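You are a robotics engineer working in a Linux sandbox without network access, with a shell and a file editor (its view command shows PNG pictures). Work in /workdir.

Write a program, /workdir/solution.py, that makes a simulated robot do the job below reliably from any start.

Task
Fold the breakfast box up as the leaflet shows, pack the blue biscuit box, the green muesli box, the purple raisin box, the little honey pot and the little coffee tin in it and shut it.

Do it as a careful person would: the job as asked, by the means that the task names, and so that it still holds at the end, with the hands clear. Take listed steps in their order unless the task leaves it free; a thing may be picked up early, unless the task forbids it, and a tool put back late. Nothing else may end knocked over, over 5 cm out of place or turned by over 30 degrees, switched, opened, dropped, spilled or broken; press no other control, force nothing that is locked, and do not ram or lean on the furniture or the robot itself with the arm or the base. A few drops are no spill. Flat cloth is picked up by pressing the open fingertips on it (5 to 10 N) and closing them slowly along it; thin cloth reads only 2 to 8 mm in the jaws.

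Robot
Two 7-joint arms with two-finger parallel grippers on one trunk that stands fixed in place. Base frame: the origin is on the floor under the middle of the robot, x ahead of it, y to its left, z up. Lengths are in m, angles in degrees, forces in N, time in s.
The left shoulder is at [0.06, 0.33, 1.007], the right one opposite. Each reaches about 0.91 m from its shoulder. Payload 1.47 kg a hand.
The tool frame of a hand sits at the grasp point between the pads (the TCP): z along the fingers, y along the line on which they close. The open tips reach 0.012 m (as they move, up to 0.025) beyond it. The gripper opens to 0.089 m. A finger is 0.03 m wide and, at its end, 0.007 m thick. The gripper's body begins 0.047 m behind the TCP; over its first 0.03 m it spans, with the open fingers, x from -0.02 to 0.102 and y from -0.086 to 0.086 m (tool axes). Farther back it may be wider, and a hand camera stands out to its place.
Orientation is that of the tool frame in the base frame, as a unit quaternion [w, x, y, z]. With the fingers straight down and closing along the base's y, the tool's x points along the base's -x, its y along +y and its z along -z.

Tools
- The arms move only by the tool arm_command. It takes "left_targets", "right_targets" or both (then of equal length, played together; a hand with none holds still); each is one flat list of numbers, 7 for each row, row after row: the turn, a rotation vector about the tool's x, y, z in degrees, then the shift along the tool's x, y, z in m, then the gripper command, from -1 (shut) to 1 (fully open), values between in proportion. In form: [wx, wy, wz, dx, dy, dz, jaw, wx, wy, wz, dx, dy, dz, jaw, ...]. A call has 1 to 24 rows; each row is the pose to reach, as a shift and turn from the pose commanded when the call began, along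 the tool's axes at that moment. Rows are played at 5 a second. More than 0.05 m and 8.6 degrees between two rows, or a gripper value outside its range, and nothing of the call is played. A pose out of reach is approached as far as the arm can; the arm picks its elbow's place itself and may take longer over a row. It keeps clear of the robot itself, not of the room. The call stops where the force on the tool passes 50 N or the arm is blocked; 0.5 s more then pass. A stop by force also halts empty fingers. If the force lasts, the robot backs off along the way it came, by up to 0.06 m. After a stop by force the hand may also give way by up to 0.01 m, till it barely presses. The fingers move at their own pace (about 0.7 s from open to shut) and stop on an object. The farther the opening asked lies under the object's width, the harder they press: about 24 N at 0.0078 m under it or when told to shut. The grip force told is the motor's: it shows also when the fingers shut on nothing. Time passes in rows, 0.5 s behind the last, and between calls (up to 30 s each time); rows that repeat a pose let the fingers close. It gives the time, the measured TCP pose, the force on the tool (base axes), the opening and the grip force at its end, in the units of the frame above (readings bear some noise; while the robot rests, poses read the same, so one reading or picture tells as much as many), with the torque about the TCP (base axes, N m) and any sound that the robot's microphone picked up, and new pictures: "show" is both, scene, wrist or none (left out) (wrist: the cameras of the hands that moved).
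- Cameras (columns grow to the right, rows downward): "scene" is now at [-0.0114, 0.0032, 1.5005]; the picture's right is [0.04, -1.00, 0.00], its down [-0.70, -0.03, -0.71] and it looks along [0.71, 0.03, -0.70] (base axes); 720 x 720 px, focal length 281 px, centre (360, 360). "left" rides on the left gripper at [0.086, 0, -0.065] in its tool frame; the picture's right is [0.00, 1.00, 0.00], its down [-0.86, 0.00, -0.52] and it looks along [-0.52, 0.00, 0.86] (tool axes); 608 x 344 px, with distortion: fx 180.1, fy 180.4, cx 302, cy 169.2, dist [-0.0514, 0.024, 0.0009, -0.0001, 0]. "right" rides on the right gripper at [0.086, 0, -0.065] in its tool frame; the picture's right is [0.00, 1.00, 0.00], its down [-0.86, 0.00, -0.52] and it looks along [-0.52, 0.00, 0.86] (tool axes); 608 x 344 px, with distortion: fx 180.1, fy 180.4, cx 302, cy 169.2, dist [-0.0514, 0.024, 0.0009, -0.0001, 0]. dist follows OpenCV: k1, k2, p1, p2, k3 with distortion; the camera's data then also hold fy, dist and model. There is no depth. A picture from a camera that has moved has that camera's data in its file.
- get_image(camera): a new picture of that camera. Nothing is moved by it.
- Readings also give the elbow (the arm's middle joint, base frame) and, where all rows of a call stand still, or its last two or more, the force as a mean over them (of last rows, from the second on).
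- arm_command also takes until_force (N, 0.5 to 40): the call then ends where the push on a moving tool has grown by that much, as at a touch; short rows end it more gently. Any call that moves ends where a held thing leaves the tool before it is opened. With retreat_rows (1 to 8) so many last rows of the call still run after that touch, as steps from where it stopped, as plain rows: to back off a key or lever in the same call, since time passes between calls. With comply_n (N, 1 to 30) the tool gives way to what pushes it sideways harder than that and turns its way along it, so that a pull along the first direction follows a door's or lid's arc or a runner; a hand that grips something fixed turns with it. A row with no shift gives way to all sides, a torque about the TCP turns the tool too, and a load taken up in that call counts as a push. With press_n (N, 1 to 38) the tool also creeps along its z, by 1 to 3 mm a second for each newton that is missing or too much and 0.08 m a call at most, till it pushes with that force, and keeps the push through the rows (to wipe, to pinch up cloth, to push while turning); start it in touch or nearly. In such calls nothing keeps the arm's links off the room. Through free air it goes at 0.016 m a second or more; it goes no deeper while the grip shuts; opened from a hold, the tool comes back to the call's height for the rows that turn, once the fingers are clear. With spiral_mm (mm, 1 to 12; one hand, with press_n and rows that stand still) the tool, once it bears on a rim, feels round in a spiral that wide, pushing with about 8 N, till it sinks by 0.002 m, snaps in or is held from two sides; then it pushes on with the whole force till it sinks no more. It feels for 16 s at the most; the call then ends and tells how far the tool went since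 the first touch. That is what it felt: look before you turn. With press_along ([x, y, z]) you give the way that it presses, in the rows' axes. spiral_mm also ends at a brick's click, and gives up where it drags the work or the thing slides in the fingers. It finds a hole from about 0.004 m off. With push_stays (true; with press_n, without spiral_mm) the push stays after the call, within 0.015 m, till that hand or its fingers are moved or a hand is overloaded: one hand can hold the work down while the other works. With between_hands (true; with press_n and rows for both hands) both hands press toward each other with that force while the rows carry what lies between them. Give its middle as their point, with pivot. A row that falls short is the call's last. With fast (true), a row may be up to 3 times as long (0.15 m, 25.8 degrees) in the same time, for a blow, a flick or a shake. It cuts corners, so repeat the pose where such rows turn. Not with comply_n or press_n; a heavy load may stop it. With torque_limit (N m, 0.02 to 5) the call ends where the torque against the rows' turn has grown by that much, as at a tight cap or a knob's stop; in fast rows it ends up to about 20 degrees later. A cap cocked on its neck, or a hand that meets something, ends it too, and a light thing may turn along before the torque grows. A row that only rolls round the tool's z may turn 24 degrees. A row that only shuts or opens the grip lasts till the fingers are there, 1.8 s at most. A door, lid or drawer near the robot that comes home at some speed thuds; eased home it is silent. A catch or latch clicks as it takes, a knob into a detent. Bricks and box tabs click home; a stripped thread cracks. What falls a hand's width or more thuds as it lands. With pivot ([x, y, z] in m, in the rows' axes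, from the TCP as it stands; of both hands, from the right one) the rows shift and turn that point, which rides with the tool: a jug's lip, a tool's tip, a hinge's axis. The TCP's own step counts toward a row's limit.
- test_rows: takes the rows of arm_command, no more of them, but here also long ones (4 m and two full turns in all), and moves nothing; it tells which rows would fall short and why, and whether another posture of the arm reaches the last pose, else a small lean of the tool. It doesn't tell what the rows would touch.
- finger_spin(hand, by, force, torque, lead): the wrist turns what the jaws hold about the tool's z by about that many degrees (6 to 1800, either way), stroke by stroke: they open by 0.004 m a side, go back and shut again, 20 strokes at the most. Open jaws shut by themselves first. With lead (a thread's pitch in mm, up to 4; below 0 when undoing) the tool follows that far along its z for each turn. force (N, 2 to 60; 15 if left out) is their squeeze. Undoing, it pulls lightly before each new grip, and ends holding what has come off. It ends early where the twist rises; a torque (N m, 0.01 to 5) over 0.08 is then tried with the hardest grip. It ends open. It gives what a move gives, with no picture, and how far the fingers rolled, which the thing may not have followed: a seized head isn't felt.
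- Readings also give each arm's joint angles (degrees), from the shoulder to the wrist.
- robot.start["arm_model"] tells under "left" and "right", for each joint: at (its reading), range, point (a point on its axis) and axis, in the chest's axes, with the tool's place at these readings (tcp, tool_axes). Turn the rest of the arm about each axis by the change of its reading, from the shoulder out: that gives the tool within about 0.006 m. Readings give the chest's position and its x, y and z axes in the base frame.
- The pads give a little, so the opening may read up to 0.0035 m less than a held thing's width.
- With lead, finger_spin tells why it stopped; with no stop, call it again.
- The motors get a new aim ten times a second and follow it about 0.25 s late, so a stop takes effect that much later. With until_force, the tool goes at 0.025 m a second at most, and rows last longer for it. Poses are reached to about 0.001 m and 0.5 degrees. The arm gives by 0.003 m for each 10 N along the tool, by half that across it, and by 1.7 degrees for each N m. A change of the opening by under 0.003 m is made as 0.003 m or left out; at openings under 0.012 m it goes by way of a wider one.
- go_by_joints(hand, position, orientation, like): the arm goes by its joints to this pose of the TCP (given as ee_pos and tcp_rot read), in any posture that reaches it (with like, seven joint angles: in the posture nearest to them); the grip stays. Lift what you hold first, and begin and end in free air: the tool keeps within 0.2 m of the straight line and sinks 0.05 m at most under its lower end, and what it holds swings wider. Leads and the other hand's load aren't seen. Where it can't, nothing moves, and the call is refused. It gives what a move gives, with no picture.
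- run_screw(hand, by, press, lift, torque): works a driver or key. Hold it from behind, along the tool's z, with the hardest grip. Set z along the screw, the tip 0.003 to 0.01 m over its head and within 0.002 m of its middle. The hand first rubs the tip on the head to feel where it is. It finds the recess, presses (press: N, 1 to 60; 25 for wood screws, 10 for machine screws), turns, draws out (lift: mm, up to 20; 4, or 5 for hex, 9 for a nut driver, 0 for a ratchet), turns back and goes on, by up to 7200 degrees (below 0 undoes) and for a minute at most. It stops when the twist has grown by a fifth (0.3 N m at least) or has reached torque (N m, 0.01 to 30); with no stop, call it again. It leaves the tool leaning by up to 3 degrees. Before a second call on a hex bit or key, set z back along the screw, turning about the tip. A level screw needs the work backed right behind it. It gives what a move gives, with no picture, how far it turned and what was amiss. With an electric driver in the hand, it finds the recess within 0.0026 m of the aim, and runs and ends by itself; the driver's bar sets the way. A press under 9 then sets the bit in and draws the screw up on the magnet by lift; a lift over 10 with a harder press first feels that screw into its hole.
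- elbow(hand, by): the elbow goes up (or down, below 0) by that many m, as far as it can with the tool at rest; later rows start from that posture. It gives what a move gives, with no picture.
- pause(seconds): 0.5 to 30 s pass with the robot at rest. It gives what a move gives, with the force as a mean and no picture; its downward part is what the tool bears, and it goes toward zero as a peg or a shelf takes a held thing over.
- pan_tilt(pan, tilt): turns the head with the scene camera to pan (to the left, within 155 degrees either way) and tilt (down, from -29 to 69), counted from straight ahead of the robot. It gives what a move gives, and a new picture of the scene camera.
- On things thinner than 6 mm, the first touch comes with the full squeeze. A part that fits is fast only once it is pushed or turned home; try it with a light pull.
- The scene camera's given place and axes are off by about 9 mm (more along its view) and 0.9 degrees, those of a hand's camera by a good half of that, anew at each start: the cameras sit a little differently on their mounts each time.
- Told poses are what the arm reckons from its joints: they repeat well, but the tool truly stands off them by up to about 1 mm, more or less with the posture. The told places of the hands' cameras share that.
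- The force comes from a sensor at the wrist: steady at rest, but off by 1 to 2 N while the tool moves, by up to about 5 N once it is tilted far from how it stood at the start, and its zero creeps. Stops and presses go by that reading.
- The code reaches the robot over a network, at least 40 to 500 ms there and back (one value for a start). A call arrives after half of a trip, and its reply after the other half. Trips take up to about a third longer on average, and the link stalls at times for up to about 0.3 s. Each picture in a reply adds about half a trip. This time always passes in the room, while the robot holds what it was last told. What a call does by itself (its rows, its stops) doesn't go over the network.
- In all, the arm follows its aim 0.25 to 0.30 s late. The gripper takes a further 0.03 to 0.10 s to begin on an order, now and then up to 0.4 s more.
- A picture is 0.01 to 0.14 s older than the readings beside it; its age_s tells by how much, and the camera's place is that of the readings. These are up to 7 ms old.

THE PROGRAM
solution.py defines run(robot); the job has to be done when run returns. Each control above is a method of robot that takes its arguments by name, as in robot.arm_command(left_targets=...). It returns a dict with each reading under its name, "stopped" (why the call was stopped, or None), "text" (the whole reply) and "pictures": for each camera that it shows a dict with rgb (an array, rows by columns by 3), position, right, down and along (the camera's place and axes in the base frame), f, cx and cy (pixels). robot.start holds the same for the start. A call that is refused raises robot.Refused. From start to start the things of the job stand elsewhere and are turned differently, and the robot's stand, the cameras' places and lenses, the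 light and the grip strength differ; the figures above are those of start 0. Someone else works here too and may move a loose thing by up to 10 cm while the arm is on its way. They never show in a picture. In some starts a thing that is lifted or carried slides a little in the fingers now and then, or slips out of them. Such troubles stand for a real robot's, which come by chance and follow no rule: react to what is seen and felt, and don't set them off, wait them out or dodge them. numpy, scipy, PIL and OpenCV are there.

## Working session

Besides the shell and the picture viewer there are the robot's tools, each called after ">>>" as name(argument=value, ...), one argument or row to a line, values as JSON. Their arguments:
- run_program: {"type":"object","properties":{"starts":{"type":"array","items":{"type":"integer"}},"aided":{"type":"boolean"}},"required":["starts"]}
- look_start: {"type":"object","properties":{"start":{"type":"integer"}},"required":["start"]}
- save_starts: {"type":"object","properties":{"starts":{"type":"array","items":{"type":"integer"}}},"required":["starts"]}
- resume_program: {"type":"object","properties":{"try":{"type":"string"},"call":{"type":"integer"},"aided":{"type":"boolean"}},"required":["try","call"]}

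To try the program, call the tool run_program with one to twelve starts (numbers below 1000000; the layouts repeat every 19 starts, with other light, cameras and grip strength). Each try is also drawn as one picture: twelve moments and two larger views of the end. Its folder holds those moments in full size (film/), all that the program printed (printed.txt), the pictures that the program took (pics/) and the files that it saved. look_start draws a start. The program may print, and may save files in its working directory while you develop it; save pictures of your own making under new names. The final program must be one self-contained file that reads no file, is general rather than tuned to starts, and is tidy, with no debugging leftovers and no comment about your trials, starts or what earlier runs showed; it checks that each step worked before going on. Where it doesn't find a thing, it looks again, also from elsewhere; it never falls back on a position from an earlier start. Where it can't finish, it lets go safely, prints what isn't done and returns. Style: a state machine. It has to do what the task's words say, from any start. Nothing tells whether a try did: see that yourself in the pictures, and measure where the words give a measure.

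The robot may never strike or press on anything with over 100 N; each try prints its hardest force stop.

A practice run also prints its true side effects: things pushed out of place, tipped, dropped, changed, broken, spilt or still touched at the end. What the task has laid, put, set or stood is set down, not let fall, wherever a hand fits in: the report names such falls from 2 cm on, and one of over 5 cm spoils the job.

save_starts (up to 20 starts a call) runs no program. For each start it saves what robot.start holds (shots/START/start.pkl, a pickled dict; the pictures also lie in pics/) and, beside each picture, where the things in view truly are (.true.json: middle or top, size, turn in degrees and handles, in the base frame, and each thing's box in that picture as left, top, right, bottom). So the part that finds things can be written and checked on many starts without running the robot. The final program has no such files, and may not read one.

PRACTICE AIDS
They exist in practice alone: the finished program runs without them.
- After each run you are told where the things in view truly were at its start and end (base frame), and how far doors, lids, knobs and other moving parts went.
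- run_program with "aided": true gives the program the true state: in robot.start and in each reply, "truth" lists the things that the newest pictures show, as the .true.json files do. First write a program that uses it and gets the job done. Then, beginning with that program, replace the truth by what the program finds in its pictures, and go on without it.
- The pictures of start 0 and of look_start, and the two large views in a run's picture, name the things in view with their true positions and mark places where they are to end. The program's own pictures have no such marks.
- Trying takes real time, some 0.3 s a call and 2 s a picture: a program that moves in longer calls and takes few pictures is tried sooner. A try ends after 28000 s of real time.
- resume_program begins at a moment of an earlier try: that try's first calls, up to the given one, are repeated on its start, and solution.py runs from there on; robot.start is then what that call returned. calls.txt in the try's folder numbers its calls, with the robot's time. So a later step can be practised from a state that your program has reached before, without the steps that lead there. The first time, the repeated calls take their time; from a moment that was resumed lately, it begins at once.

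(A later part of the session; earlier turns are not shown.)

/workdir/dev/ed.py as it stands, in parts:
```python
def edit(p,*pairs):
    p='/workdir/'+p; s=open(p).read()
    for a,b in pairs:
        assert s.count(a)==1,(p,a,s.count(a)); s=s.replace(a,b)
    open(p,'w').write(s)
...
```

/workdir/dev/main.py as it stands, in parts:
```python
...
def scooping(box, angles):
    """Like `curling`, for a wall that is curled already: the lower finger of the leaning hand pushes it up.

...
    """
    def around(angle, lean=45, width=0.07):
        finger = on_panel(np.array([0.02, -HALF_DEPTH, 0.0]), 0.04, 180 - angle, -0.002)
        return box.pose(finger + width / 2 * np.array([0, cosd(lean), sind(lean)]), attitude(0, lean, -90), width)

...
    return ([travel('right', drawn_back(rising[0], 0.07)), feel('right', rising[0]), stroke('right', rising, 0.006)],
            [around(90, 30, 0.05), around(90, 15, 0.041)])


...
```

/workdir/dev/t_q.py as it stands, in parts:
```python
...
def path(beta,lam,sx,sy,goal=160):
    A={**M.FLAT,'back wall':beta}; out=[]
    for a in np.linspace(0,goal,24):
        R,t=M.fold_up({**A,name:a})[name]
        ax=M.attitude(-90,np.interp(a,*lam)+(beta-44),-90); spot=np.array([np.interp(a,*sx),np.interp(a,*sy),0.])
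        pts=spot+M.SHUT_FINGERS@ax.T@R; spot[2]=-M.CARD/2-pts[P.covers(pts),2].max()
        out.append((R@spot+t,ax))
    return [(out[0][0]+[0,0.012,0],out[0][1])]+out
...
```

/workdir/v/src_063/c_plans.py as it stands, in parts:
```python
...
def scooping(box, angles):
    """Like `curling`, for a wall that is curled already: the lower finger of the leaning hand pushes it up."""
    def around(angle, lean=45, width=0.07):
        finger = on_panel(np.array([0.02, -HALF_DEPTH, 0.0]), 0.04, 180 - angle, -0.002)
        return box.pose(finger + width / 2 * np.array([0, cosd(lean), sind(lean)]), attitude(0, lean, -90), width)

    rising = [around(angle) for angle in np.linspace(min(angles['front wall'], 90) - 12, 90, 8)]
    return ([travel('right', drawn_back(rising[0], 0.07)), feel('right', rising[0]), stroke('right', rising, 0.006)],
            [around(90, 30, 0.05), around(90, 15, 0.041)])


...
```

```bash
cd /workdir && python3 - <<'F'
import sys; sys.path.insert(0,'dev')
from ed import edit
edit('src/c_plans.py',
("np.linspace(min(angles['front wall'], 90) - 12, 90, 8)]","np.linspace(min(angles['front wall'], 50) - 12, 90, 8)]"),
('''    """Like `curling`, for a wall that is curled already: the lower finger of the leaning hand pushes it up."""
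''','''    """Like `curling`, for a wall that is curled already: the lower finger of the leaning hand pushes it up.

    It begins low even where the wall stands, since an unlocked wall may spring back at any touch of the box.
    """
'''))
F
./build.sh && cp dev/main.py v/main_068.py && mkdir -p v/src_068 && cp src/*.py v/src_068/ && cp dev/main.py solution.py && diff v/main_063.py solution.py; awk 'length>120' solution.py; python3 -c "import ast;ast.parse(open('solution.py').read())"; python3 -m pyflakes solution.py 2>/dev/null; md5sum solution.py; ls runs | tail -5; for n in 209 211 213 215 216 217 219 220 221 223 225 226; do echo -n "$n:$((n%19)) "; done
```

```text
1003c1003,1006
<     """Like `curling`, for a wall that is curled already: the lower finger of the leaning hand pushes it up."""
---
>     """Like `curling`, for a wall that is curled already: the lower finger of the leaning hand pushes it up.
> 
>     It begins low even where the wall stands, since an unlocked wall may spring back at any touch of the box.
>     """
1008c1011
<     rising = [around(angle) for angle in np.linspace(min(angles['front wall'], 90) - 12, 90, 8)]
---
>     rising = [around(angle) for angle in np.linspace(min(angles['front wall'], 50) - 12, 90, 8)]
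1030c1033
< def locking_plan(box, x=0.03):
---
> def locking_plan(box):
1032c1035
<     above, near, pressed = (box.pose([x, -0.0605, z], attitude(0)) for z in (0.085, 0.058, 0.038))
---
>     above, near, pressed = (box.pose([0.03, -0.0605, z], attitude(0)) for z in (0.085, 0.058, 0.038))
1571c1574
<             if move.grip and not max(0.001, move.grip - 0.0045) < arms.width(hand) < move.grip + 0.003:
---
>             if move.grip and not self.gets_hold(hand, move):
1573a1577,1585
>     def gets_hold(self, hand, move):
>         """Whether the fingers shut on what the move is to grip; card that yields slowly is eased up and given time."""
>         arms, widest = self.arms, move.grip + 0.003
>         for _ in range(4 if move.wait else 0):
>             if arms.width(hand) >= widest:
>                 arms.move(hand, [shifted(arms.aim[hand], 0.0015 * UP)])
>                 arms.pause(move.wait)
>         return max(0.001, move.grip - 0.0045) < arms.width(hand) < widest
> 
1852a1865
>     """The wall looks much the same with its tabs beside their slots, so it counts as locked only after their click."""
1854,1860c1867,1870
<     if job.angles['front wall'] > 80 and job.angles['wall top'] + job.angles['inner wall'] > 140:
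<         if job.arms.clicks or job.tries['lock'] >= 2:
<             job.locked = True
<             job.angles.update(FRONT_LOCKED)
<             return back_wall
<         job.work('lock', lambda box: [locking_plan(box, -0.03 if job.tries['lock'] else 0.03)], FRONT_LOCKED)
<         return front_wall
---
>     if job.arms.clicks and job.angles['front wall'] > 80 and job.angles['wall top'] + job.angles['inner wall'] > 140:
>         job.locked = True
>         job.angles.update(FRONT_LOCKED)
>         return back_wall
bfd29d417c08da666a3b17cc56107854  solution.py
064_start169
064_start201
065_start201
066_start201
067_start201
209:0 211:2 213:4 215:6 216:7 217:8 219:10 220:11 221:12 223:14 225:16 226:17 
```

>>> run_program(
  starts=[209,211,213,215,216,217,219,220,221,223,225,226],
)

```text
start 209: the program ran to its end; ended at 1180 s after 412 calls; force stops 0; side effects: none; picture: runs/068_start209/film.png
truly, at the start (base frame, m): breakfast box middle [0.688, -0.184, 0.741], turned 69.0 degrees; blue biscuit box middle [0.635, 0.131, 0.75], turned -9.0 degrees; breakfast box inside top [0.686, -0.183, 0.743], turned 69.0 degrees; green muesli box middle [0.705, -0.433, 0.75], turned 91.0 degrees; purple raisin box middle [0.58, 0.374, 0.749], turned -167.0 degrees; little honey pot middle [0.623, -0.404, 0.75], turned 122.0 degrees; little coffee tin middle [0.615, 0.241, 0.75], turned -127.0 degrees; breakfast box left lid wing middle [0.477, -0.227, 0.741], turned to 0.0 degrees (shut 90.0, open 0.0); breakfast box left back ear middle [0.557, -0.269, 0.741], turned to 0.0 degrees (shut 90.0, open 0.0); breakfast box right lid wing middle [0.56, -0.011, 0.741], turned to 0.0 degrees (shut 90.0, open 0.0); breakfast box lid middle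 [0.521, -0.12, 0.741], turned to -0.0 degrees (shut 90.0, open 0.0); breakfast box lid flap middle [0.445, -0.091, 0.741], turned to 0.0 degrees (shut 90.0, open 0.0); breakfast box back wall middle [0.602, -0.151, 0.741], turned to -0.0 degrees (shut 90.0, open 0.0); breakfast box left side middle [0.642, -0.302, 0.741], turned to 0.0 degrees (shut 90.0, open 0.0); breakfast box right back ear middle [0.648, -0.033, 0.741], turned to 0.0 degrees (shut 90.0, open 0.0)
truly, at the end (base frame, m): breakfast box middle [0.554, -0.101, 0.741], turned 0.0 degrees; blue biscuit box middle [0.513, -0.075, 0.753], turned 0.0 degrees; breakfast box inside top [0.554, -0.099, 0.743], turned 0.0 degrees; green muesli box middle [0.601, -0.077, 0.753], turned 0.0 degrees; purple raisin box middle [0.556, -0.126, 0.752], turned 180.0 degrees; little honey pot middle [0.617, -0.127, 0.753], turned 92.0 degrees; little coffee tin middle [0.494, -0.128, 0.753], turned 172.0 degrees; breakfast box wall top middle [0.554, -0.165, 0.792], turned to 86.1 degrees (shut 90.0, open 0.0); breakfast box left side middle [0.453, -0.101, 0.767], turned to 89.5 degrees (shut 90.0, open 0.0); breakfast box left lid wing middle [0.457, -0.097, 0.773], turned to 89.9 degrees (shut 90.0, open 0.0); breakfast box front wall middle [0.554, -0.168, 0.767], turned to 89.4 degrees (shut 90.0, open 0.0); breakfast box inner wall middle [0.554, -0.161, 0.767], turned to 93.0 degrees (shut 90.0, open 0.0); breakfast box lid flap middle [0.554, -0.156, 0.771], turned to 87.3 degrees (shut 90.0, open 0.0)
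truly, parts that move: breakfast box left lid wing turns from 90 (shut) to 0 (open) degrees: 0 at the start, 0 to 151.9 on the way, 89.9 at the end; breakfast box left back ear turns from 90 (shut) to 0 (open) degrees: 0 at the start, -1.5 to 152.2 on the way, 89.4 at the end; breakfast box right lid wing turns from 90 (shut) to 0 (open) degrees: 0 at the start, 0 to 149.6 on the way, 88.5 at the end; breakfast box lid turns from 90 (shut) to 0 (open) degrees: -0 at the start, -1.5 to 92.4 on the way, 92.4 at the end; breakfast box lid flap turns from 90 (shut) to 0 (open) degrees: 0 at the start, -0.6 to 112.8 on the way, 87.3 at the end; breakfast box back wall turns from 90 (shut) to 0 (open) degrees: -0 at the start, -1.4 to 90.5 on the way, 87.4 at the end; breakfast box left side turns from 90 (shut) to 0 (open) degrees: 0 at the start, 0 to 135.1 on the way, 89.5 at the end; breakfast box right back ear turns from 90 (shut) to 0 (open) degrees: 0 at the start, -1.8 to 152 on the way, 89.4 at the end
The box is folded, packed and shut.

start 211: the program ran to its end; ended at 1179 s after 419 calls; force stops 0; side effects: none; picture: runs/068_start211/film.png
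truly, at the start (base frame, m): breakfast box middle [0.577, 0.0, 0.741], turned -63.0 degrees; blue biscuit box middle [0.582, 0.315, 0.75], turned -3.0 degrees; breakfast box inside top [0.578, 0.001, 0.743], turned -63.0 degrees; green muesli box middle [0.678, -0.27, 0.75], turned 75.0 degrees; purple raisin box middle [0.727, 0.345, 0.749], turned -114.0 degrees; little honey pot middle [0.819, -0.132, 0.75], turned -147.0 degrees; little coffee tin middle [0.843, 0.34, 0.75], turned 98.0 degrees; breakfast box right front ear middle [0.552, -0.154, 0.741], turned to -0.0 degrees (shut 90.0, open 0.0); breakfast box wall top middle [0.47, -0.054, 0.741], turned to -0.0 degrees (shut 90.0, open 0.0); breakfast box inner wall middle [0.445, -0.067, 0.741], turned to -0.0 degrees (shut 90.0, open 0.0); breakfast box front wall middle [0.495, -0.041, 0.741], turned to -0.0 degrees (shut 90.0, open 0.0); breakfast box right side middle [0.635, -0.112, 0.741], turned to 0.0 degrees (shut 90.0, open 0.0); breakfast box left front ear middle [0.437, 0.071, 0.741], turned to -0.0 degrees (shut 90.0, open 0.0); breakfast box right back ear middle [0.716, -0.071, 0.741], turned to 0.0 degrees (shut 90.0, open 0.0); breakfast box back wall middle [0.659, 0.042, 0.741], turned to -0.0 degrees (shut 90.0, open 0.0); breakfast box left side middle [0.519, 0.113, 0.741], turned to 0.0 degrees (shut 90.0, open 0.0)
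truly, at the end (base frame, m): breakfast box middle [0.562, -0.102, 0.741], turned -1.0 degrees; blue biscuit box middle [0.52, -0.077, 0.753], turned -1.0 degrees; breakfast box inside top [0.562, -0.1, 0.743], turned -1.0 degrees; green muesli box middle [0.61, -0.079, 0.753], turned -1.0 degrees; purple raisin box middle [0.563, -0.125, 0.752], turned 180.0 degrees; little honey pot middle [0.625, -0.128, 0.753], turned -178.0 degrees; little coffee tin middle [0.5, -0.128, 0.753], turned 78.0 degrees; breakfast box wall top middle [0.561, -0.166, 0.792], turned to 86.0 degrees (shut 90.0, open 0.0); breakfast box left side middle [0.46, -0.101, 0.767], turned to 89.1 degrees (shut 90.0, open 0.0); breakfast box left lid wing middle [0.466, -0.097, 0.774], turned to 92.8 degrees (shut 90.0, open 0.0); breakfast box front wall middle [0.561, -0.169, 0.767], turned to 89.4 degrees (shut 90.0, open 0.0); breakfast box inner wall middle [0.561, -0.162, 0.767], turned to 93.1 degrees (shut 90.0, open 0.0); breakfast box lid flap middle [0.561, -0.157, 0.773], turned to 87.9 degrees (shut 90.0, open 0.0)
truly, parts that move: breakfast box right front ear turns from 90 (shut) to 0 (open) degrees: -0 at the start, -1.8 to 143.4 on the way, 89.6 at the end; breakfast box wall top turns from 90 (shut) to 0 (open) degrees: -0 at the start, -0 to 97.9 on the way, 86 at the end; breakfast box inner wall turns from 90 (shut) to 0 (open) degrees: -0 at the start, -0 to 108.5 on the way, 93.1 at the end; breakfast box front wall turns from 90 (shut) to 0 (open) degrees: -0 at the start, -0.1 to 90.7 on the way, 89.4 at the end; breakfast box right side turns from 90 (shut) to 0 (open) degrees: 0 at the start, 0 to 135.3 on the way, 89.1 at the end; breakfast box left front ear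 turns from 90 (shut) to 0 (open) degrees: -0 at the start, -2.4 to 144 on the way, 89.6 at the end; breakfast box right back ear turns from 90 (shut) to 0 (open) degrees: 0 at the start, -1.8 to 151.4 on the way, 89.4 at the end; breakfast box back wall turns from 90 (shut) to 0 (open) degrees: -0 at the start, -1.5 to 90.5 on the way, 87.4 at the end
Trouble in packing the things: something is in the way of the left hand
The box is folded, packed and shut.

start 213: the program ran to its end; ended at 1287 s after 405 calls; force stops 0; side effects: none; picture: runs/068_start213/film.png
truly, at the start (base frame, m): breakfast box middle [0.588, -0.153, 0.741], turned -101.0 degrees; blue biscuit box middle [0.489, 0.08, 0.75], turned -44.0 degrees; breakfast box inside top [0.59, -0.153, 0.743], turned -101.0 degrees; green muesli box middle [0.471, -0.388, 0.75], turned -11.0 degrees; purple raisin box middle [0.575, 0.2, 0.749], turned -111.0 degrees; little honey pot middle [0.694, -0.378, 0.75], turned 11.0 degrees; little coffee tin middle [0.649, 0.052, 0.75], turned 71.0 degrees; breakfast box left front ear middle [0.521, -0.011, 0.741], turned to -0.0 degrees (shut 90.0, open 0.0); breakfast box left side middle [0.612, -0.029, 0.741], turned to 0.0 degrees (shut 90.0, open 0.0); breakfast box inner wall middle [0.443, -0.125, 0.741], turned to -0.0 degrees (shut 90.0, open 0.0); breakfast box wall top middle [0.47, -0.13, 0.741], turned to -0.0 degrees (shut 90.0, open 0.0); breakfast box front wall middle [0.498, -0.136, 0.741], turned to -0.0 degrees (shut 90.0, open 0.0); breakfast box right front ear middle [0.473, -0.26, 0.741], turned to -0.0 degrees (shut 90.0, open 0.0); breakfast box right side middle [0.564, -0.277, 0.741], turned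 to 0.0 degrees (shut 90.0, open 0.0); breakfast box left back ear middle [0.701, -0.046, 0.741], turned to 0.0 degrees (shut 90.0, open 0.0); breakfast box back wall middle [0.678, -0.17, 0.741], turned to -0.0 degrees (shut 90.0, open 0.0)
truly, at the end (base frame, m): breakfast box middle [0.51, -0.103, 0.741], turned -1.0 degrees; blue biscuit box middle [0.468, -0.077, 0.753], turned 179.0 degrees; breakfast box inside top [0.51, -0.101, 0.743], turned -1.0 degrees; green muesli box middle [0.557, -0.08, 0.753], turned -1.0 degrees; purple raisin box middle [0.51, -0.129, 0.752], turned 179.0 degrees; little honey pot middle [0.572, -0.13, 0.753], turned -50.0 degrees; little coffee tin middle [0.447, -0.129, 0.753], turned 11.0 degrees; breakfast box wall top middle [0.509, -0.166, 0.792], turned to 87.2 degrees (shut 90.0, open 0.0); breakfast box front wall middle [0.509, -0.17, 0.767], turned to 89.4 degrees (shut 90.0, open 0.0); breakfast box inner wall middle [0.509, -0.162, 0.767], turned to 92.0 degrees (shut 90.0, open 0.0); breakfast box lid flap middle [0.509, -0.158, 0.772], turned to 87.6 degrees (shut 90.0, open 0.0); breakfast box left side middle [0.408, -0.102, 0.767], turned to 89.2 degrees (shut 90.0, open 0.0); breakfast box left lid wing middle [0.413, -0.098, 0.773], turned to 91.6 degrees (shut 90.0, open 0.0); breakfast box lid middle [0.51, -0.096, 0.792], turned to 92.0 degrees (shut 90.0, open 0.0)
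truly, parts that move: breakfast box left front ear turns from 90 (shut) to 0 (open) degrees: -0 at the start, -5.3 to 145.1 on the way, 89.6 at the end; breakfast box left side turns from 90 (shut) to 0 (open) degrees: 0 at the start, 0 to 137.1 on the way, 89.2 at the end; breakfast box inner wall turns from 90 (shut) to 0 (open) degrees: -0 at the start, -0 to 109 on the way, 92 at the end; breakfast box wall top turns from 90 (shut) to 0 (open) degrees: -0 at the start, -0 to 98.2 on the way, 87.2 at the end; breakfast box front wall turns from 90 (shut) to 0 (open) degrees: -0 at the start, -0.1 to 90.8 on the way, 89.4 at the end; breakfast box right front ear turns from 90 (shut) to 0 (open) degrees: -0 at the start, -2.7 to 143.6 on the way, 89.6 at the end; breakfast box right side turns from 90 (shut) to 0 (open) degrees: 0 at the start, 0 to 135.8 on the way, 89.2 at the end; breakfast box left back ear turns from 90 (shut) to 0 (open) degrees: 0 at the start, -5.3 to 154.7 on the way, 89.4 at the end
The box is folded, packed and shut.

start 215: the program ran to its end; ended at 1175 s after 408 calls; force stops 0; side effects: none; picture: runs/068_start215/film.png
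truly, at the start (base frame, m): breakfast box middle [0.58, -0.097, 0.741], turned -84.0 degrees; blue biscuit box middle [0.592, 0.131, 0.75], turned -69.0 degrees; breakfast box inside top [0.582, -0.097, 0.743], turned -84.0 degrees; green muesli box middle [0.593, -0.397, 0.75], turned 18.0 degrees; purple raisin box middle [0.689, 0.126, 0.749], turned -171.0 degrees; little honey pot middle [0.67, -0.388, 0.75], turned 150.0 degrees; little coffee tin middle [0.788, 0.119, 0.75], turned 87.0 degrees; breakfast box right front ear middle [0.502, -0.233, 0.741], turned to -0.0 degrees (shut 90.0, open 0.0); breakfast box right side middle [0.594, -0.223, 0.741], turned to 0.0 degrees (shut 90.0, open 0.0); breakfast box right back ear middle [0.685, -0.213, 0.741], turned to 0.0 degrees (shut 90.0, open 0.0); breakfast box front wall middle [0.489, -0.108, 0.741], turned to -0.0 degrees (shut 90.0, open 0.0); breakfast box wall top middle [0.46, -0.111, 0.741], turned to -0.0 degrees (shut 90.0, open 0.0); breakfast box inner wall middle [0.433, -0.114, 0.741], turned to -0.0 degrees (shut 90.0, open 0.0); breakfast box right lid wing middle [0.773, -0.192, 0.741], turned to 0.0 degrees (shut 90.0, open 0.0); breakfast box back wall middle [0.671, -0.087, 0.741], turned to -0.0 degrees (shut 90.0, open 0.0); breakfast box lid middle [0.757, -0.078, 0.741], turned to -0.0 degrees (shut 90.0, open 0.0)
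truly, at the end (base frame, m): breakfast box middle [0.561, -0.101, 0.741], turned 0.0 degrees; blue biscuit box middle [0.518, -0.074, 0.753], turned 180.0 degrees; breakfast box inside top [0.561, -0.099, 0.743], turned 0.0 degrees; green muesli box middle [0.609, -0.075, 0.753], turned -1.0 degrees; purple raisin box middle [0.562, -0.126, 0.752], turned 179.0 degrees; little honey pot middle [0.624, -0.127, 0.753], turned 119.0 degrees; little coffee tin middle [0.499, -0.124, 0.753], turned 26.0 degrees; breakfast box wall top middle [0.56, -0.164, 0.792], turned to 86.4 degrees (shut 90.0, open 0.0); breakfast box left side middle [0.459, -0.1, 0.767], turned to 89.1 degrees (shut 90.0, open 0.0); breakfast box left lid wing middle [0.465, -0.097, 0.774], turned to 93.2 degrees (shut 90.0, open 0.0); breakfast box front wall middle [0.56, -0.168, 0.767], turned to 89.4 degrees (shut 90.0, open 0.0); breakfast box lid flap middle [0.56, -0.157, 0.772], turned to 89.6 degrees (shut 90.0, open 0.0); breakfast box inner wall middle [0.56, -0.161, 0.767], turned to 92.8 degrees (shut 90.0, open 0.0)
truly, parts that move: breakfast box right front ear turns from 90 (shut) to 0 (open) degrees: -0 at the start, -2.3 to 144.6 on the way, 89.6 at the end; breakfast box right side turns from 90 (shut) to 0 (open) degrees: 0 at the start, 0 to 135.5 on the way, 89.1 at the end; breakfast box right back ear turns from 90 (shut) to 0 (open) degrees: 0 at the start, -2.2 to 153.3 on the way, 89.5 at the end; breakfast box front wall turns from 90 (shut) to 0 (open) degrees: -0 at the start, -0.9 to 90.7 on the way, 89.4 at the end; breakfast box wall top turns from 90 (shut) to 0 (open) degrees: -0 at the start, -0 to 98 on the way, 86.4 at the end; breakfast box inner wall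 turns from 90 (shut) to 0 (open) degrees: -0 at the start, -0 to 109 on the way, 92.8 at the end; breakfast box right lid wing turns from 90 (shut) to 0 (open) degrees: 0 at the start, 0 to 141.7 on the way, 87.8 at the end; breakfast box back wall turns from 90 (shut) to 0 (open) degrees: -0 at the start, -1.2 to 90.5 on the way, 89 at the end
The box is folded, packed and shut.

start 216: the program ran to its end; ended at 1023 s after 371 calls; force stops 0; side effects: none; picture: runs/068_start216/film.png
truly, at the start (base frame, m): breakfast box middle [0.59, 0.08, 0.741], turned -86.0 degrees; blue biscuit box middle [0.678, 0.437, 0.75], turned 5.0 degrees; breakfast box inside top [0.592, 0.08, 0.743], turned -86.0 degrees; green muesli box middle [0.602, -0.195, 0.75], turned 162.0 degrees; purple raisin box middle [0.699, 0.347, 0.749], turned -15.0 degrees; little honey pot middle [0.511, -0.354, 0.75], turned 139.0 degrees; little coffee tin middle [0.463, 0.362, 0.75], turned 91.0 degrees; breakfast box right front ear middle [0.507, -0.053, 0.741], turned to -0.0 degrees (shut 90.0, open 0.0); breakfast box left front ear middle [0.488, 0.199, 0.741], turned to -0.0 degrees (shut 90.0, open 0.0); breakfast box right side middle [0.6, -0.046, 0.741], turned to 0.0 degrees (shut 90.0, open 0.0); breakfast box inner wall middle [0.443, 0.069, 0.741], turned to -0.0 degrees (shut 90.0, open 0.0); breakfast box wall top middle [0.47, 0.071, 0.741], turned to -0.0 degrees (shut 90.0, open 0.0); breakfast box left side middle [0.581, 0.206, 0.741], turned to 0.0 degrees (shut 90.0, open 0.0); breakfast box front wall middle [0.499, 0.073, 0.741], turned to -0.0 degrees (shut 90.0, open 0.0); breakfast box right back ear middle [0.691, -0.039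, 0.741], turned to 0.0 degrees (shut 90.0, open 0.0); breakfast box left back ear middle [0.672, 0.213, 0.741], turned to 0.0 degrees (shut 90.0, open 0.0)
truly, at the end (base frame, m): breakfast box inside top [0.511, -0.101, 0.743], turned -1.0 degrees; breakfast box wall top middle [0.511, -0.166, 0.792], turned to 87.4 degrees (shut 90.0, open 0.0); breakfast box front wall middle [0.511, -0.169, 0.767], turned to 89.4 degrees (shut 90.0, open 0.0); breakfast box inner wall middle [0.511, -0.162, 0.767], turned to 91.8 degrees (shut 90.0, open 0.0); breakfast box lid flap middle [0.511, -0.158, 0.772], turned to 87.7 degrees (shut 90.0, open 0.0); breakfast box left side middle [0.409, -0.101, 0.767], turned to 89.2 degrees (shut 90.0, open 0.0); breakfast box left lid wing middle [0.415, -0.097, 0.774], turned to 91.0 degrees (shut 90.0, open 0.0); breakfast box lid middle [0.511, -0.095, 0.792], turned to 91.8 degrees (shut 90.0, open 0.0)
truly, parts that move: breakfast box right front ear turns from 90 (shut) to 0 (open) degrees: -0 at the start, -2.1 to 142.5 on the way, 89.6 at the end; breakfast box left front ear turns from 90 (shut) to 0 (open) degrees: -0 at the start, -1.3 to 144 on the way, 89.6 at the end; breakfast box right side turns from 90 (shut) to 0 (open) degrees: 0 at the start, 0 to 135.4 on the way, 89.2 at the end; breakfast box inner wall turns from 90 (shut) to 0 (open) degrees: -0 at the start, -0 to 109.5 on the way, 91.8 at the end; breakfast box wall top turns from 90 (shut) to 0 (open) degrees: -0 at the start, -0.4 to 97.8 on the way, 87.4 at the end; breakfast box left side turns from 90 (shut) to 0 (open) degrees: 0 at the start, 0 to 134.9 on the way, 89.2 at the end; breakfast box front wall turns from 90 (shut) to 0 (open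) degrees: -0 at the start, -1 to 90.6 on the way, 89.4 at the end; breakfast box right back ear turns from 90 (shut) to 0 (open) degrees: 0 at the start, -2.1 to 149.7 on the way, 89.4 at the end
Trouble in locking the front wall: the right hand has not got hold
The box is folded, packed and shut.

start 217: the program ran to its end; ended at 1052 s after 367 calls; force stops 0; side effects: none; picture: runs/068_start217/film.png
truly, at the start (base frame, m): breakfast box middle [0.571, -0.028, 0.741], turned -63.0 degrees; blue biscuit box middle [0.518, 0.386, 0.75], turned -123.0 degrees; breakfast box inside top [0.572, -0.027, 0.743], turned -63.0 degrees; green muesli box middle [0.585, -0.259, 0.75], turned 7.0 degrees; purple raisin box middle [0.668, 0.274, 0.749], turned 178.0 degrees; little honey pot middle [0.595, -0.393, 0.75], turned 48.0 degrees; little coffee tin middle [0.471, 0.196, 0.75], turned -46.0 degrees; breakfast box inner wall middle [0.439, -0.095, 0.741], turned to -0.0 degrees (shut 90.0, open 0.0); breakfast box wall top middle [0.464, -0.082, 0.741], turned to -0.0 degrees (shut 90.0, open 0.0); breakfast box front wall middle [0.489, -0.069, 0.741], turned to -0.0 degrees (shut 90.0, open 0.0); breakfast box right front ear middle [0.545, -0.182, 0.741], turned to -0.0 degrees (shut 90.0, open 0.0); breakfast box left side middle [0.513, 0.085, 0.741], turned to 0.0 degrees (shut 90.0, open 0.0); breakfast box left front ear middle [0.431, 0.043, 0.741], turned to -0.0 degrees (shut 90.0, open 0.0); breakfast box left back ear middle [0.595, 0.126, 0.741], turned to 0.0 degrees (shut 90.0, open 0.0); breakfast box right side middle [0.628, -0.141, 0.741], turned to 0.0 degrees (shut 90.0, open 0.0); breakfast box left lid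 wing middle [0.68, 0.157, 0.741], turned to 0.0 degrees (shut 90.0, open 0.0)
truly, at the end (base frame, m): breakfast box middle [0.511, -0.101, 0.741], turned -1.0 degrees; blue biscuit box middle [0.469, -0.072, 0.753], turned 179.0 degrees; breakfast box inside top [0.511, -0.1, 0.743], turned -1.0 degrees; green muesli box middle [0.559, -0.074, 0.753], turned 179.0 degrees; purple raisin box middle [0.511, -0.127, 0.752], turned 178.0 degrees; little honey pot middle [0.573, -0.126, 0.753], turned 17.0 degrees; little coffee tin middle [0.448, -0.122, 0.753], turned -76.0 degrees; breakfast box wall top middle [0.51, -0.165, 0.792], turned to 86.9 degrees (shut 90.0, open 0.0); breakfast box front wall middle [0.51, -0.168, 0.767], turned to 89.4 degrees (shut 90.0, open 0.0); breakfast box inner wall middle [0.51, -0.161, 0.767], turned to 92.3 degrees (shut 90.0, open 0.0); breakfast box lid flap middle [0.51, -0.157, 0.772], turned to 87.6 degrees (shut 90.0, open 0.0); breakfast box left side middle [0.409, -0.1, 0.767], turned to 89.5 degrees (shut 90.0, open 0.0); breakfast box left lid wing middle [0.415, -0.096, 0.774], turned to 93.2 degrees (shut 90.0, open 0.0); breakfast box lid middle [0.511, -0.094, 0.792], turned to 92.0 degrees (shut 90.0, open 0.0)
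truly, parts that move: breakfast box inner wall turns from 90 (shut) to 0 (open) degrees: -0 at the start, -0 to 108.8 on the way, 92.3 at the end; breakfast box wall top turns from 90 (shut) to 0 (open) degrees: -0 at the start, -0 to 98.2 on the way, 86.9 at the end; breakfast box front wall turns from 90 (shut) to 0 (open) degrees: -0 at the start, -0.6 to 90.7 on the way, 89.4 at the end; breakfast box right front ear turns from 90 (shut) to 0 (open) degrees: -0 at the start, -2.9 to 142.8 on the way, 89.6 at the end; breakfast box left side turns from 90 (shut) to 0 (open) degrees: 0 at the start, 0 to 135.1 on the way, 89.5 at the end; breakfast box left front ear turns from 90 (shut) to 0 (open) degrees: -0 at the start, -1.6 to 143.7 on the way, 89.6 at the end; breakfast box left back ear turns from 90 (shut) to 0 (open) degrees: 0 at the start, -1.6 to 151 on the way, 89.4 at the end; breakfast box right side turns from 90 (shut) to 0 (open) degrees: 0 at the start, 0 to 135.9 on the way, 89.2 at the end
The box is folded, packed and shut.

start 219: the program ran to its end; ended at 1200 s after 424 calls; force stops 0; side effects: none; picture: runs/068_start219/film.png
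truly, at the start (base frame, m): breakfast box middle [0.601, -0.032, 0.741], turned -82.0 degrees; blue biscuit box middle [0.603, 0.197, 0.75], turned 65.0 degrees; breakfast box inside top [0.602, -0.031, 0.743], turned -82.0 degrees; green muesli box middle [0.589, -0.287, 0.75], turned 80.0 degrees; purple raisin box middle [0.811, 0.197, 0.749], turned -107.0 degrees; little honey pot middle [0.716, -0.296, 0.75], turned -3.0 degrees; little coffee tin middle [0.605, 0.285, 0.75], turned -61.0 degrees; breakfast box right front ear middle [0.526, -0.169, 0.741], turned to -0.0 degrees (shut 90.0, open 0.0); breakfast box right side middle [0.618, -0.157, 0.741], turned to 0.0 degrees (shut 90.0, open 0.0); breakfast box front wall middle [0.51, -0.044, 0.741], turned to -0.0 degrees (shut 90.0, open 0.0); breakfast box right back ear middle [0.708, -0.145, 0.741], turned to 0.0 degrees (shut 90.0, open 0.0); breakfast box wall top middle [0.482, -0.048, 0.741], turned to -0.0 degrees (shut 90.0, open 0.0); breakfast box inner wall middle [0.454, -0.051, 0.741], turned to -0.0 degrees (shut 90.0, open 0.0); breakfast box back wall middle [0.692, -0.02, 0.741], turned to -0.0 degrees (shut 90.0, open 0.0); breakfast box left front ear middle [0.492, 0.082, 0.741], turned to -0.0 degrees (shut 90.0, open 0.0); breakfast box right lid wing middle [0.796, -0.122, 0.741], turned to 0.0 degrees (shut 90.0, open 0.0)
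truly, at the end (base frame, m): breakfast box middle [0.558, -0.103, 0.741], turned 0.0 degrees; blue biscuit box middle [0.519, -0.077, 0.753], turned -1.0 degrees; breakfast box inside top [0.558, -0.102, 0.743], turned 0.0 degrees; green muesli box middle [0.608, -0.076, 0.753], turned 1.0 degrees; purple raisin box middle [0.56, -0.131, 0.752], turned -180.0 degrees; little honey pot middle [0.623, -0.131, 0.753], turned 56.0 degrees; little coffee tin middle [0.498, -0.13, 0.753], turned -122.0 degrees; breakfast box wall top middle [0.558, -0.167, 0.792], turned to 85.6 degrees (shut 90.0, open 0.0); breakfast box left side middle [0.457, -0.103, 0.767], turned to 89.2 degrees (shut 90.0, open 0.0); breakfast box left lid wing middle [0.462, -0.098, 0.773], turned to 90.5 degrees (shut 90.0, open 0.0); breakfast box front wall middle [0.558, -0.17, 0.767], turned to 89.4 degrees (shut 90.0, open 0.0); breakfast box inner wall middle [0.558, -0.163, 0.767], turned to 93.5 degrees (shut 90.0, open 0.0); breakfast box lid flap middle [0.558, -0.158, 0.771], turned to 87.4 degrees (shut 90.0, open 0.0)
truly, parts that move: breakfast box right front ear turns from 90 (shut) to 0 (open) degrees: -0 at the start, -1.4 to 145.3 on the way, 89.6 at the end; breakfast box right side turns from 90 (shut) to 0 (open) degrees: 0 at the start, 0 to 135 on the way, 89.2 at the end; breakfast box front wall turns from 90 (shut) to 0 (open) degrees: -0 at the start, -0.4 to 90.7 on the way, 89.4 at the end; breakfast box right back ear turns from 90 (shut) to 0 (open) degrees: 0 at the start, -1.4 to 152.2 on the way, 89.4 at the end; breakfast box wall top turns from 90 (shut) to 0 (open) degrees: -0 at the start, -0 to 98.2 on the way, 85.6 at the end; breakfast box inner wall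 turns from 90 (shut) to 0 (open) degrees: -0 at the start, -0 to 109.1 on the way, 93.5 at the end; breakfast box back wall turns from 90 (shut) to 0 (open) degrees: -0 at the start, -1.4 to 90.5 on the way, 87.5 at the end; breakfast box left front ear turns from 90 (shut) to 0 (open) degrees: -0 at the start, -3.9 to 142.2 on the way, 89.6 at the end
Trouble in folding the ears in: the green muesli box slipped out of the fingers
The box is folded, packed and shut.

start 220: the program ran to its end; ended at 1172 s after 399 calls; force stops 0; side effects: none; picture: runs/068_start220/film.png
truly, at the start (base frame, m): breakfast box middle [0.586, 0.031, 0.741], turned -98.0 degrees; blue biscuit box middle [0.504, 0.311, 0.75], turned 95.0 degrees; breakfast box inside top [0.588, 0.031, 0.743], turned -98.0 degrees; green muesli box middle [0.773, -0.315, 0.75], turned 84.0 degrees; purple raisin box middle [0.711, 0.213, 0.749], turned 43.0 degrees; little honey pot middle [0.785, -0.402, 0.75], turned -39.0 degrees; little coffee tin middle [0.635, 0.349, 0.75], turned -98.0 degrees; breakfast box right front ear middle [0.477, -0.081, 0.741], turned to -0.0 degrees (shut 90.0, open 0.0); breakfast box right side middle [0.569, -0.094, 0.741], turned to 0.0 degrees (shut 90.0, open 0.0); breakfast box wall top middle [0.467, 0.048, 0.741], turned to -0.0 degrees (shut 90.0, open 0.0); breakfast box inner wall middle [0.44, 0.052, 0.741], turned to -0.0 degrees (shut 90.0, open 0.0); breakfast box front wall middle [0.495, 0.044, 0.741], turned to -0.0 degrees (shut 90.0, open 0.0); breakfast box right back ear middle [0.659, -0.107, 0.741], turned to 0.0 degrees (shut 90.0, open 0.0); breakfast box back wall middle [0.677, 0.018, 0.741], turned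 to -0.0 degrees (shut 90.0, open 0.0); breakfast box right lid wing middle [0.75, -0.109, 0.741], turned to 0.0 degrees (shut 90.0, open 0.0); breakfast box left front ear middle [0.512, 0.169, 0.741], turned to -0.0 degrees (shut 90.0, open 0.0)
truly, at the end (base frame, m): breakfast box middle [0.56, -0.103, 0.741], turned -1.0 degrees; blue biscuit box middle [0.519, -0.077, 0.753], turned -2.0 degrees; breakfast box inside top [0.56, -0.102, 0.743], turned -1.0 degrees; green muesli box middle [0.608, -0.079, 0.753], turned -1.0 degrees; purple raisin box middle [0.56, -0.128, 0.752], turned -1.0 degrees; little honey pot middle [0.622, -0.131, 0.753], turned -77.0 degrees; little coffee tin middle [0.498, -0.127, 0.753], turned -159.0 degrees; breakfast box wall top middle [0.559, -0.167, 0.792], turned to 87.0 degrees (shut 90.0, open 0.0); breakfast box left side middle [0.458, -0.102, 0.767], turned to 89.5 degrees (shut 90.0, open 0.0); breakfast box left lid wing middle [0.463, -0.099, 0.773], turned to 91.2 degrees (shut 90.0, open 0.0); breakfast box front wall middle [0.559, -0.17, 0.767], turned to 89.4 degrees (shut 90.0, open 0.0); breakfast box inner wall middle [0.559, -0.163, 0.767], turned to 92.2 degrees (shut 90.0, open 0.0); breakfast box lid flap middle [0.559, -0.159, 0.771], turned to 89.4 degrees (shut 90.0, open 0.0)
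truly, parts that move: breakfast box right front ear turns from 90 (shut) to 0 (open) degrees: -0 at the start, -1.9 to 143.1 on the way, 89.6 at the end; breakfast box right side turns from 90 (shut) to 0 (open) degrees: 0 at the start, 0 to 135.3 on the way, 89.2 at the end; breakfast box wall top turns from 90 (shut) to 0 (open) degrees: -0 at the start, -0 to 98.3 on the way, 87 at the end; breakfast box inner wall turns from 90 (shut) to 0 (open) degrees: -0 at the start, -0 to 109 on the way, 92.2 at the end; breakfast box front wall turns from 90 (shut) to 0 (open) degrees: -0 at the start, -0.1 to 90.8 on the way, 89.4 at the end; breakfast box right back ear turns from 90 (shut) to 0 (open) degrees: 0 at the start, -1.8 to 152.5 on the way, 89.5 at the end; breakfast box back wall turns from 90 (shut) to 0 (open) degrees: -0 at the start, -1.3 to 90.5 on the way, 89.2 at the end; breakfast box right lid wing turns from 90 (shut) to 0 (open) degrees: 0 at the start, 0 to 145.1 on the way, 87.8 at the end
The box is folded, packed and shut.

start 221: the program ran to its end; ended at 1202 s after 394 calls; force stops 0; side effects: none; picture: runs/068_start221/film.png
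truly, at the start (base frame, m): breakfast box middle [0.563, -0.067, 0.741], turned -105.0 degrees; blue biscuit box middle [0.465, 0.262, 0.75], turned -152.0 degrees; breakfast box inside top [0.564, -0.068, 0.743], turned -105.0 degrees; green muesli box middle [0.786, -0.328, 0.75], turned -38.0 degrees; purple raisin box middle [0.497, 0.175, 0.749], turned -71.0 degrees; little honey pot middle [0.627, -0.491, 0.75], turned -101.0 degrees; little coffee tin middle [0.606, 0.177, 0.75], turned 144.0 degrees; breakfast box right back ear middle [0.617, -0.213, 0.741], turned to 0.0 degrees (shut 90.0, open 0.0); breakfast box right side middle [0.529, -0.189, 0.741], turned to 0.0 degrees (shut 90.0, open 0.0); breakfast box right lid wing middle [0.707, -0.227, 0.741], turned to 0.0 degrees (shut 90.0, open 0.0); breakfast box left front ear middle [0.507, 0.079, 0.741], turned to -0.0 degrees (shut 90.0, open 0.0); breakfast box right front ear middle [0.44, -0.164, 0.741], turned to -0.0 degrees (shut 90.0, open 0.0); breakfast box inner wall middle [0.42, -0.028, 0.741], turned to -0.0 degrees (shut 90.0, open 0.0); breakfast box left side middle [0.596, 0.055, 0.741], turned to 0.0 degrees (shut 90.0, open 0.0); breakfast box back wall middle [0.651, -0.091, 0.741], turned to -0.0 degrees (shut 90.0, open 0.0); breakfast box wall top middle [0.447, -0.035, 0.741], turned to -0.0 degrees (shut 90.0, open 0.0)
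truly, at the end (base frame, m): breakfast box middle [0.51, -0.106, 0.741], turned -1.0 degrees; blue biscuit box middle [0.469, -0.079, 0.753], turned 179.0 degrees; breakfast box inside top [0.51, -0.105, 0.743], turned -1.0 degrees; green muesli box middle [0.558, -0.082, 0.753], turned -1.0 degrees; purple raisin box middle [0.51, -0.131, 0.752], turned 179.0 degrees; little honey pot middle [0.572, -0.132, 0.753], turned -132.0 degrees; little coffee tin middle [0.448, -0.131, 0.753], turned 83.0 degrees; breakfast box wall top middle [0.509, -0.17, 0.792], turned to 86.8 degrees (shut 90.0, open 0.0); breakfast box front wall middle [0.509, -0.173, 0.767], turned to 89.4 degrees (shut 90.0, open 0.0); breakfast box inner wall middle [0.509, -0.166, 0.767], turned to 92.4 degrees (shut 90.0, open 0.0); breakfast box lid flap middle [0.509, -0.162, 0.77], turned to 87.9 degrees (shut 90.0, open 0.0); breakfast box left side middle [0.408, -0.105, 0.767], turned to 89.4 degrees (shut 90.0, open 0.0); breakfast box left lid wing middle [0.414, -0.101, 0.773], turned to 93.0 degrees (shut 90.0, open 0.0); breakfast box lid middle [0.51, -0.1, 0.791], turned to 92.0 degrees (shut 90.0, open 0.0)
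truly, parts that move: breakfast box right back ear turns from 90 (shut) to 0 (open) degrees: 0 at the start, -3.4 to 153.7 on the way, 89.5 at the end; breakfast box right side turns from 90 (shut) to 0 (open) degrees: 0 at the start, 0 to 136.2 on the way, 89.2 at the end; breakfast box right lid wing turns from 90 (shut) to 0 (open) degrees: 0 at the start, 0 to 148.8 on the way, 88.1 at the end; breakfast box left front ear turns from 90 (shut) to 0 (open) degrees: -0 at the start, -4.6 to 142.9 on the way, 89.6 at the end; breakfast box right front ear turns from 90 (shut) to 0 (open) degrees: -0 at the start, -3.4 to 143.8 on the way, 89.6 at the end; breakfast box inner wall turns from 90 (shut) to 0 (open) degrees: -0 at the start, -0 to 108.1 on the way, 92.4 at the end; breakfast box left side turns from 90 (shut) to 0 (open) degrees: 0 at the start, 0 to 136.8 on the way, 89.4 at the end; breakfast box back wall turns from 90 (shut) to 0 (open) degrees: -0 at the start, -1.5 to 90.5 on the way, 88.3 at the end
The box is folded, packed and shut.

start 223: the program ran to its end; ended at 1065 s after 375 calls; force stops 0; side effects: none; picture: runs/068_start223/film.png
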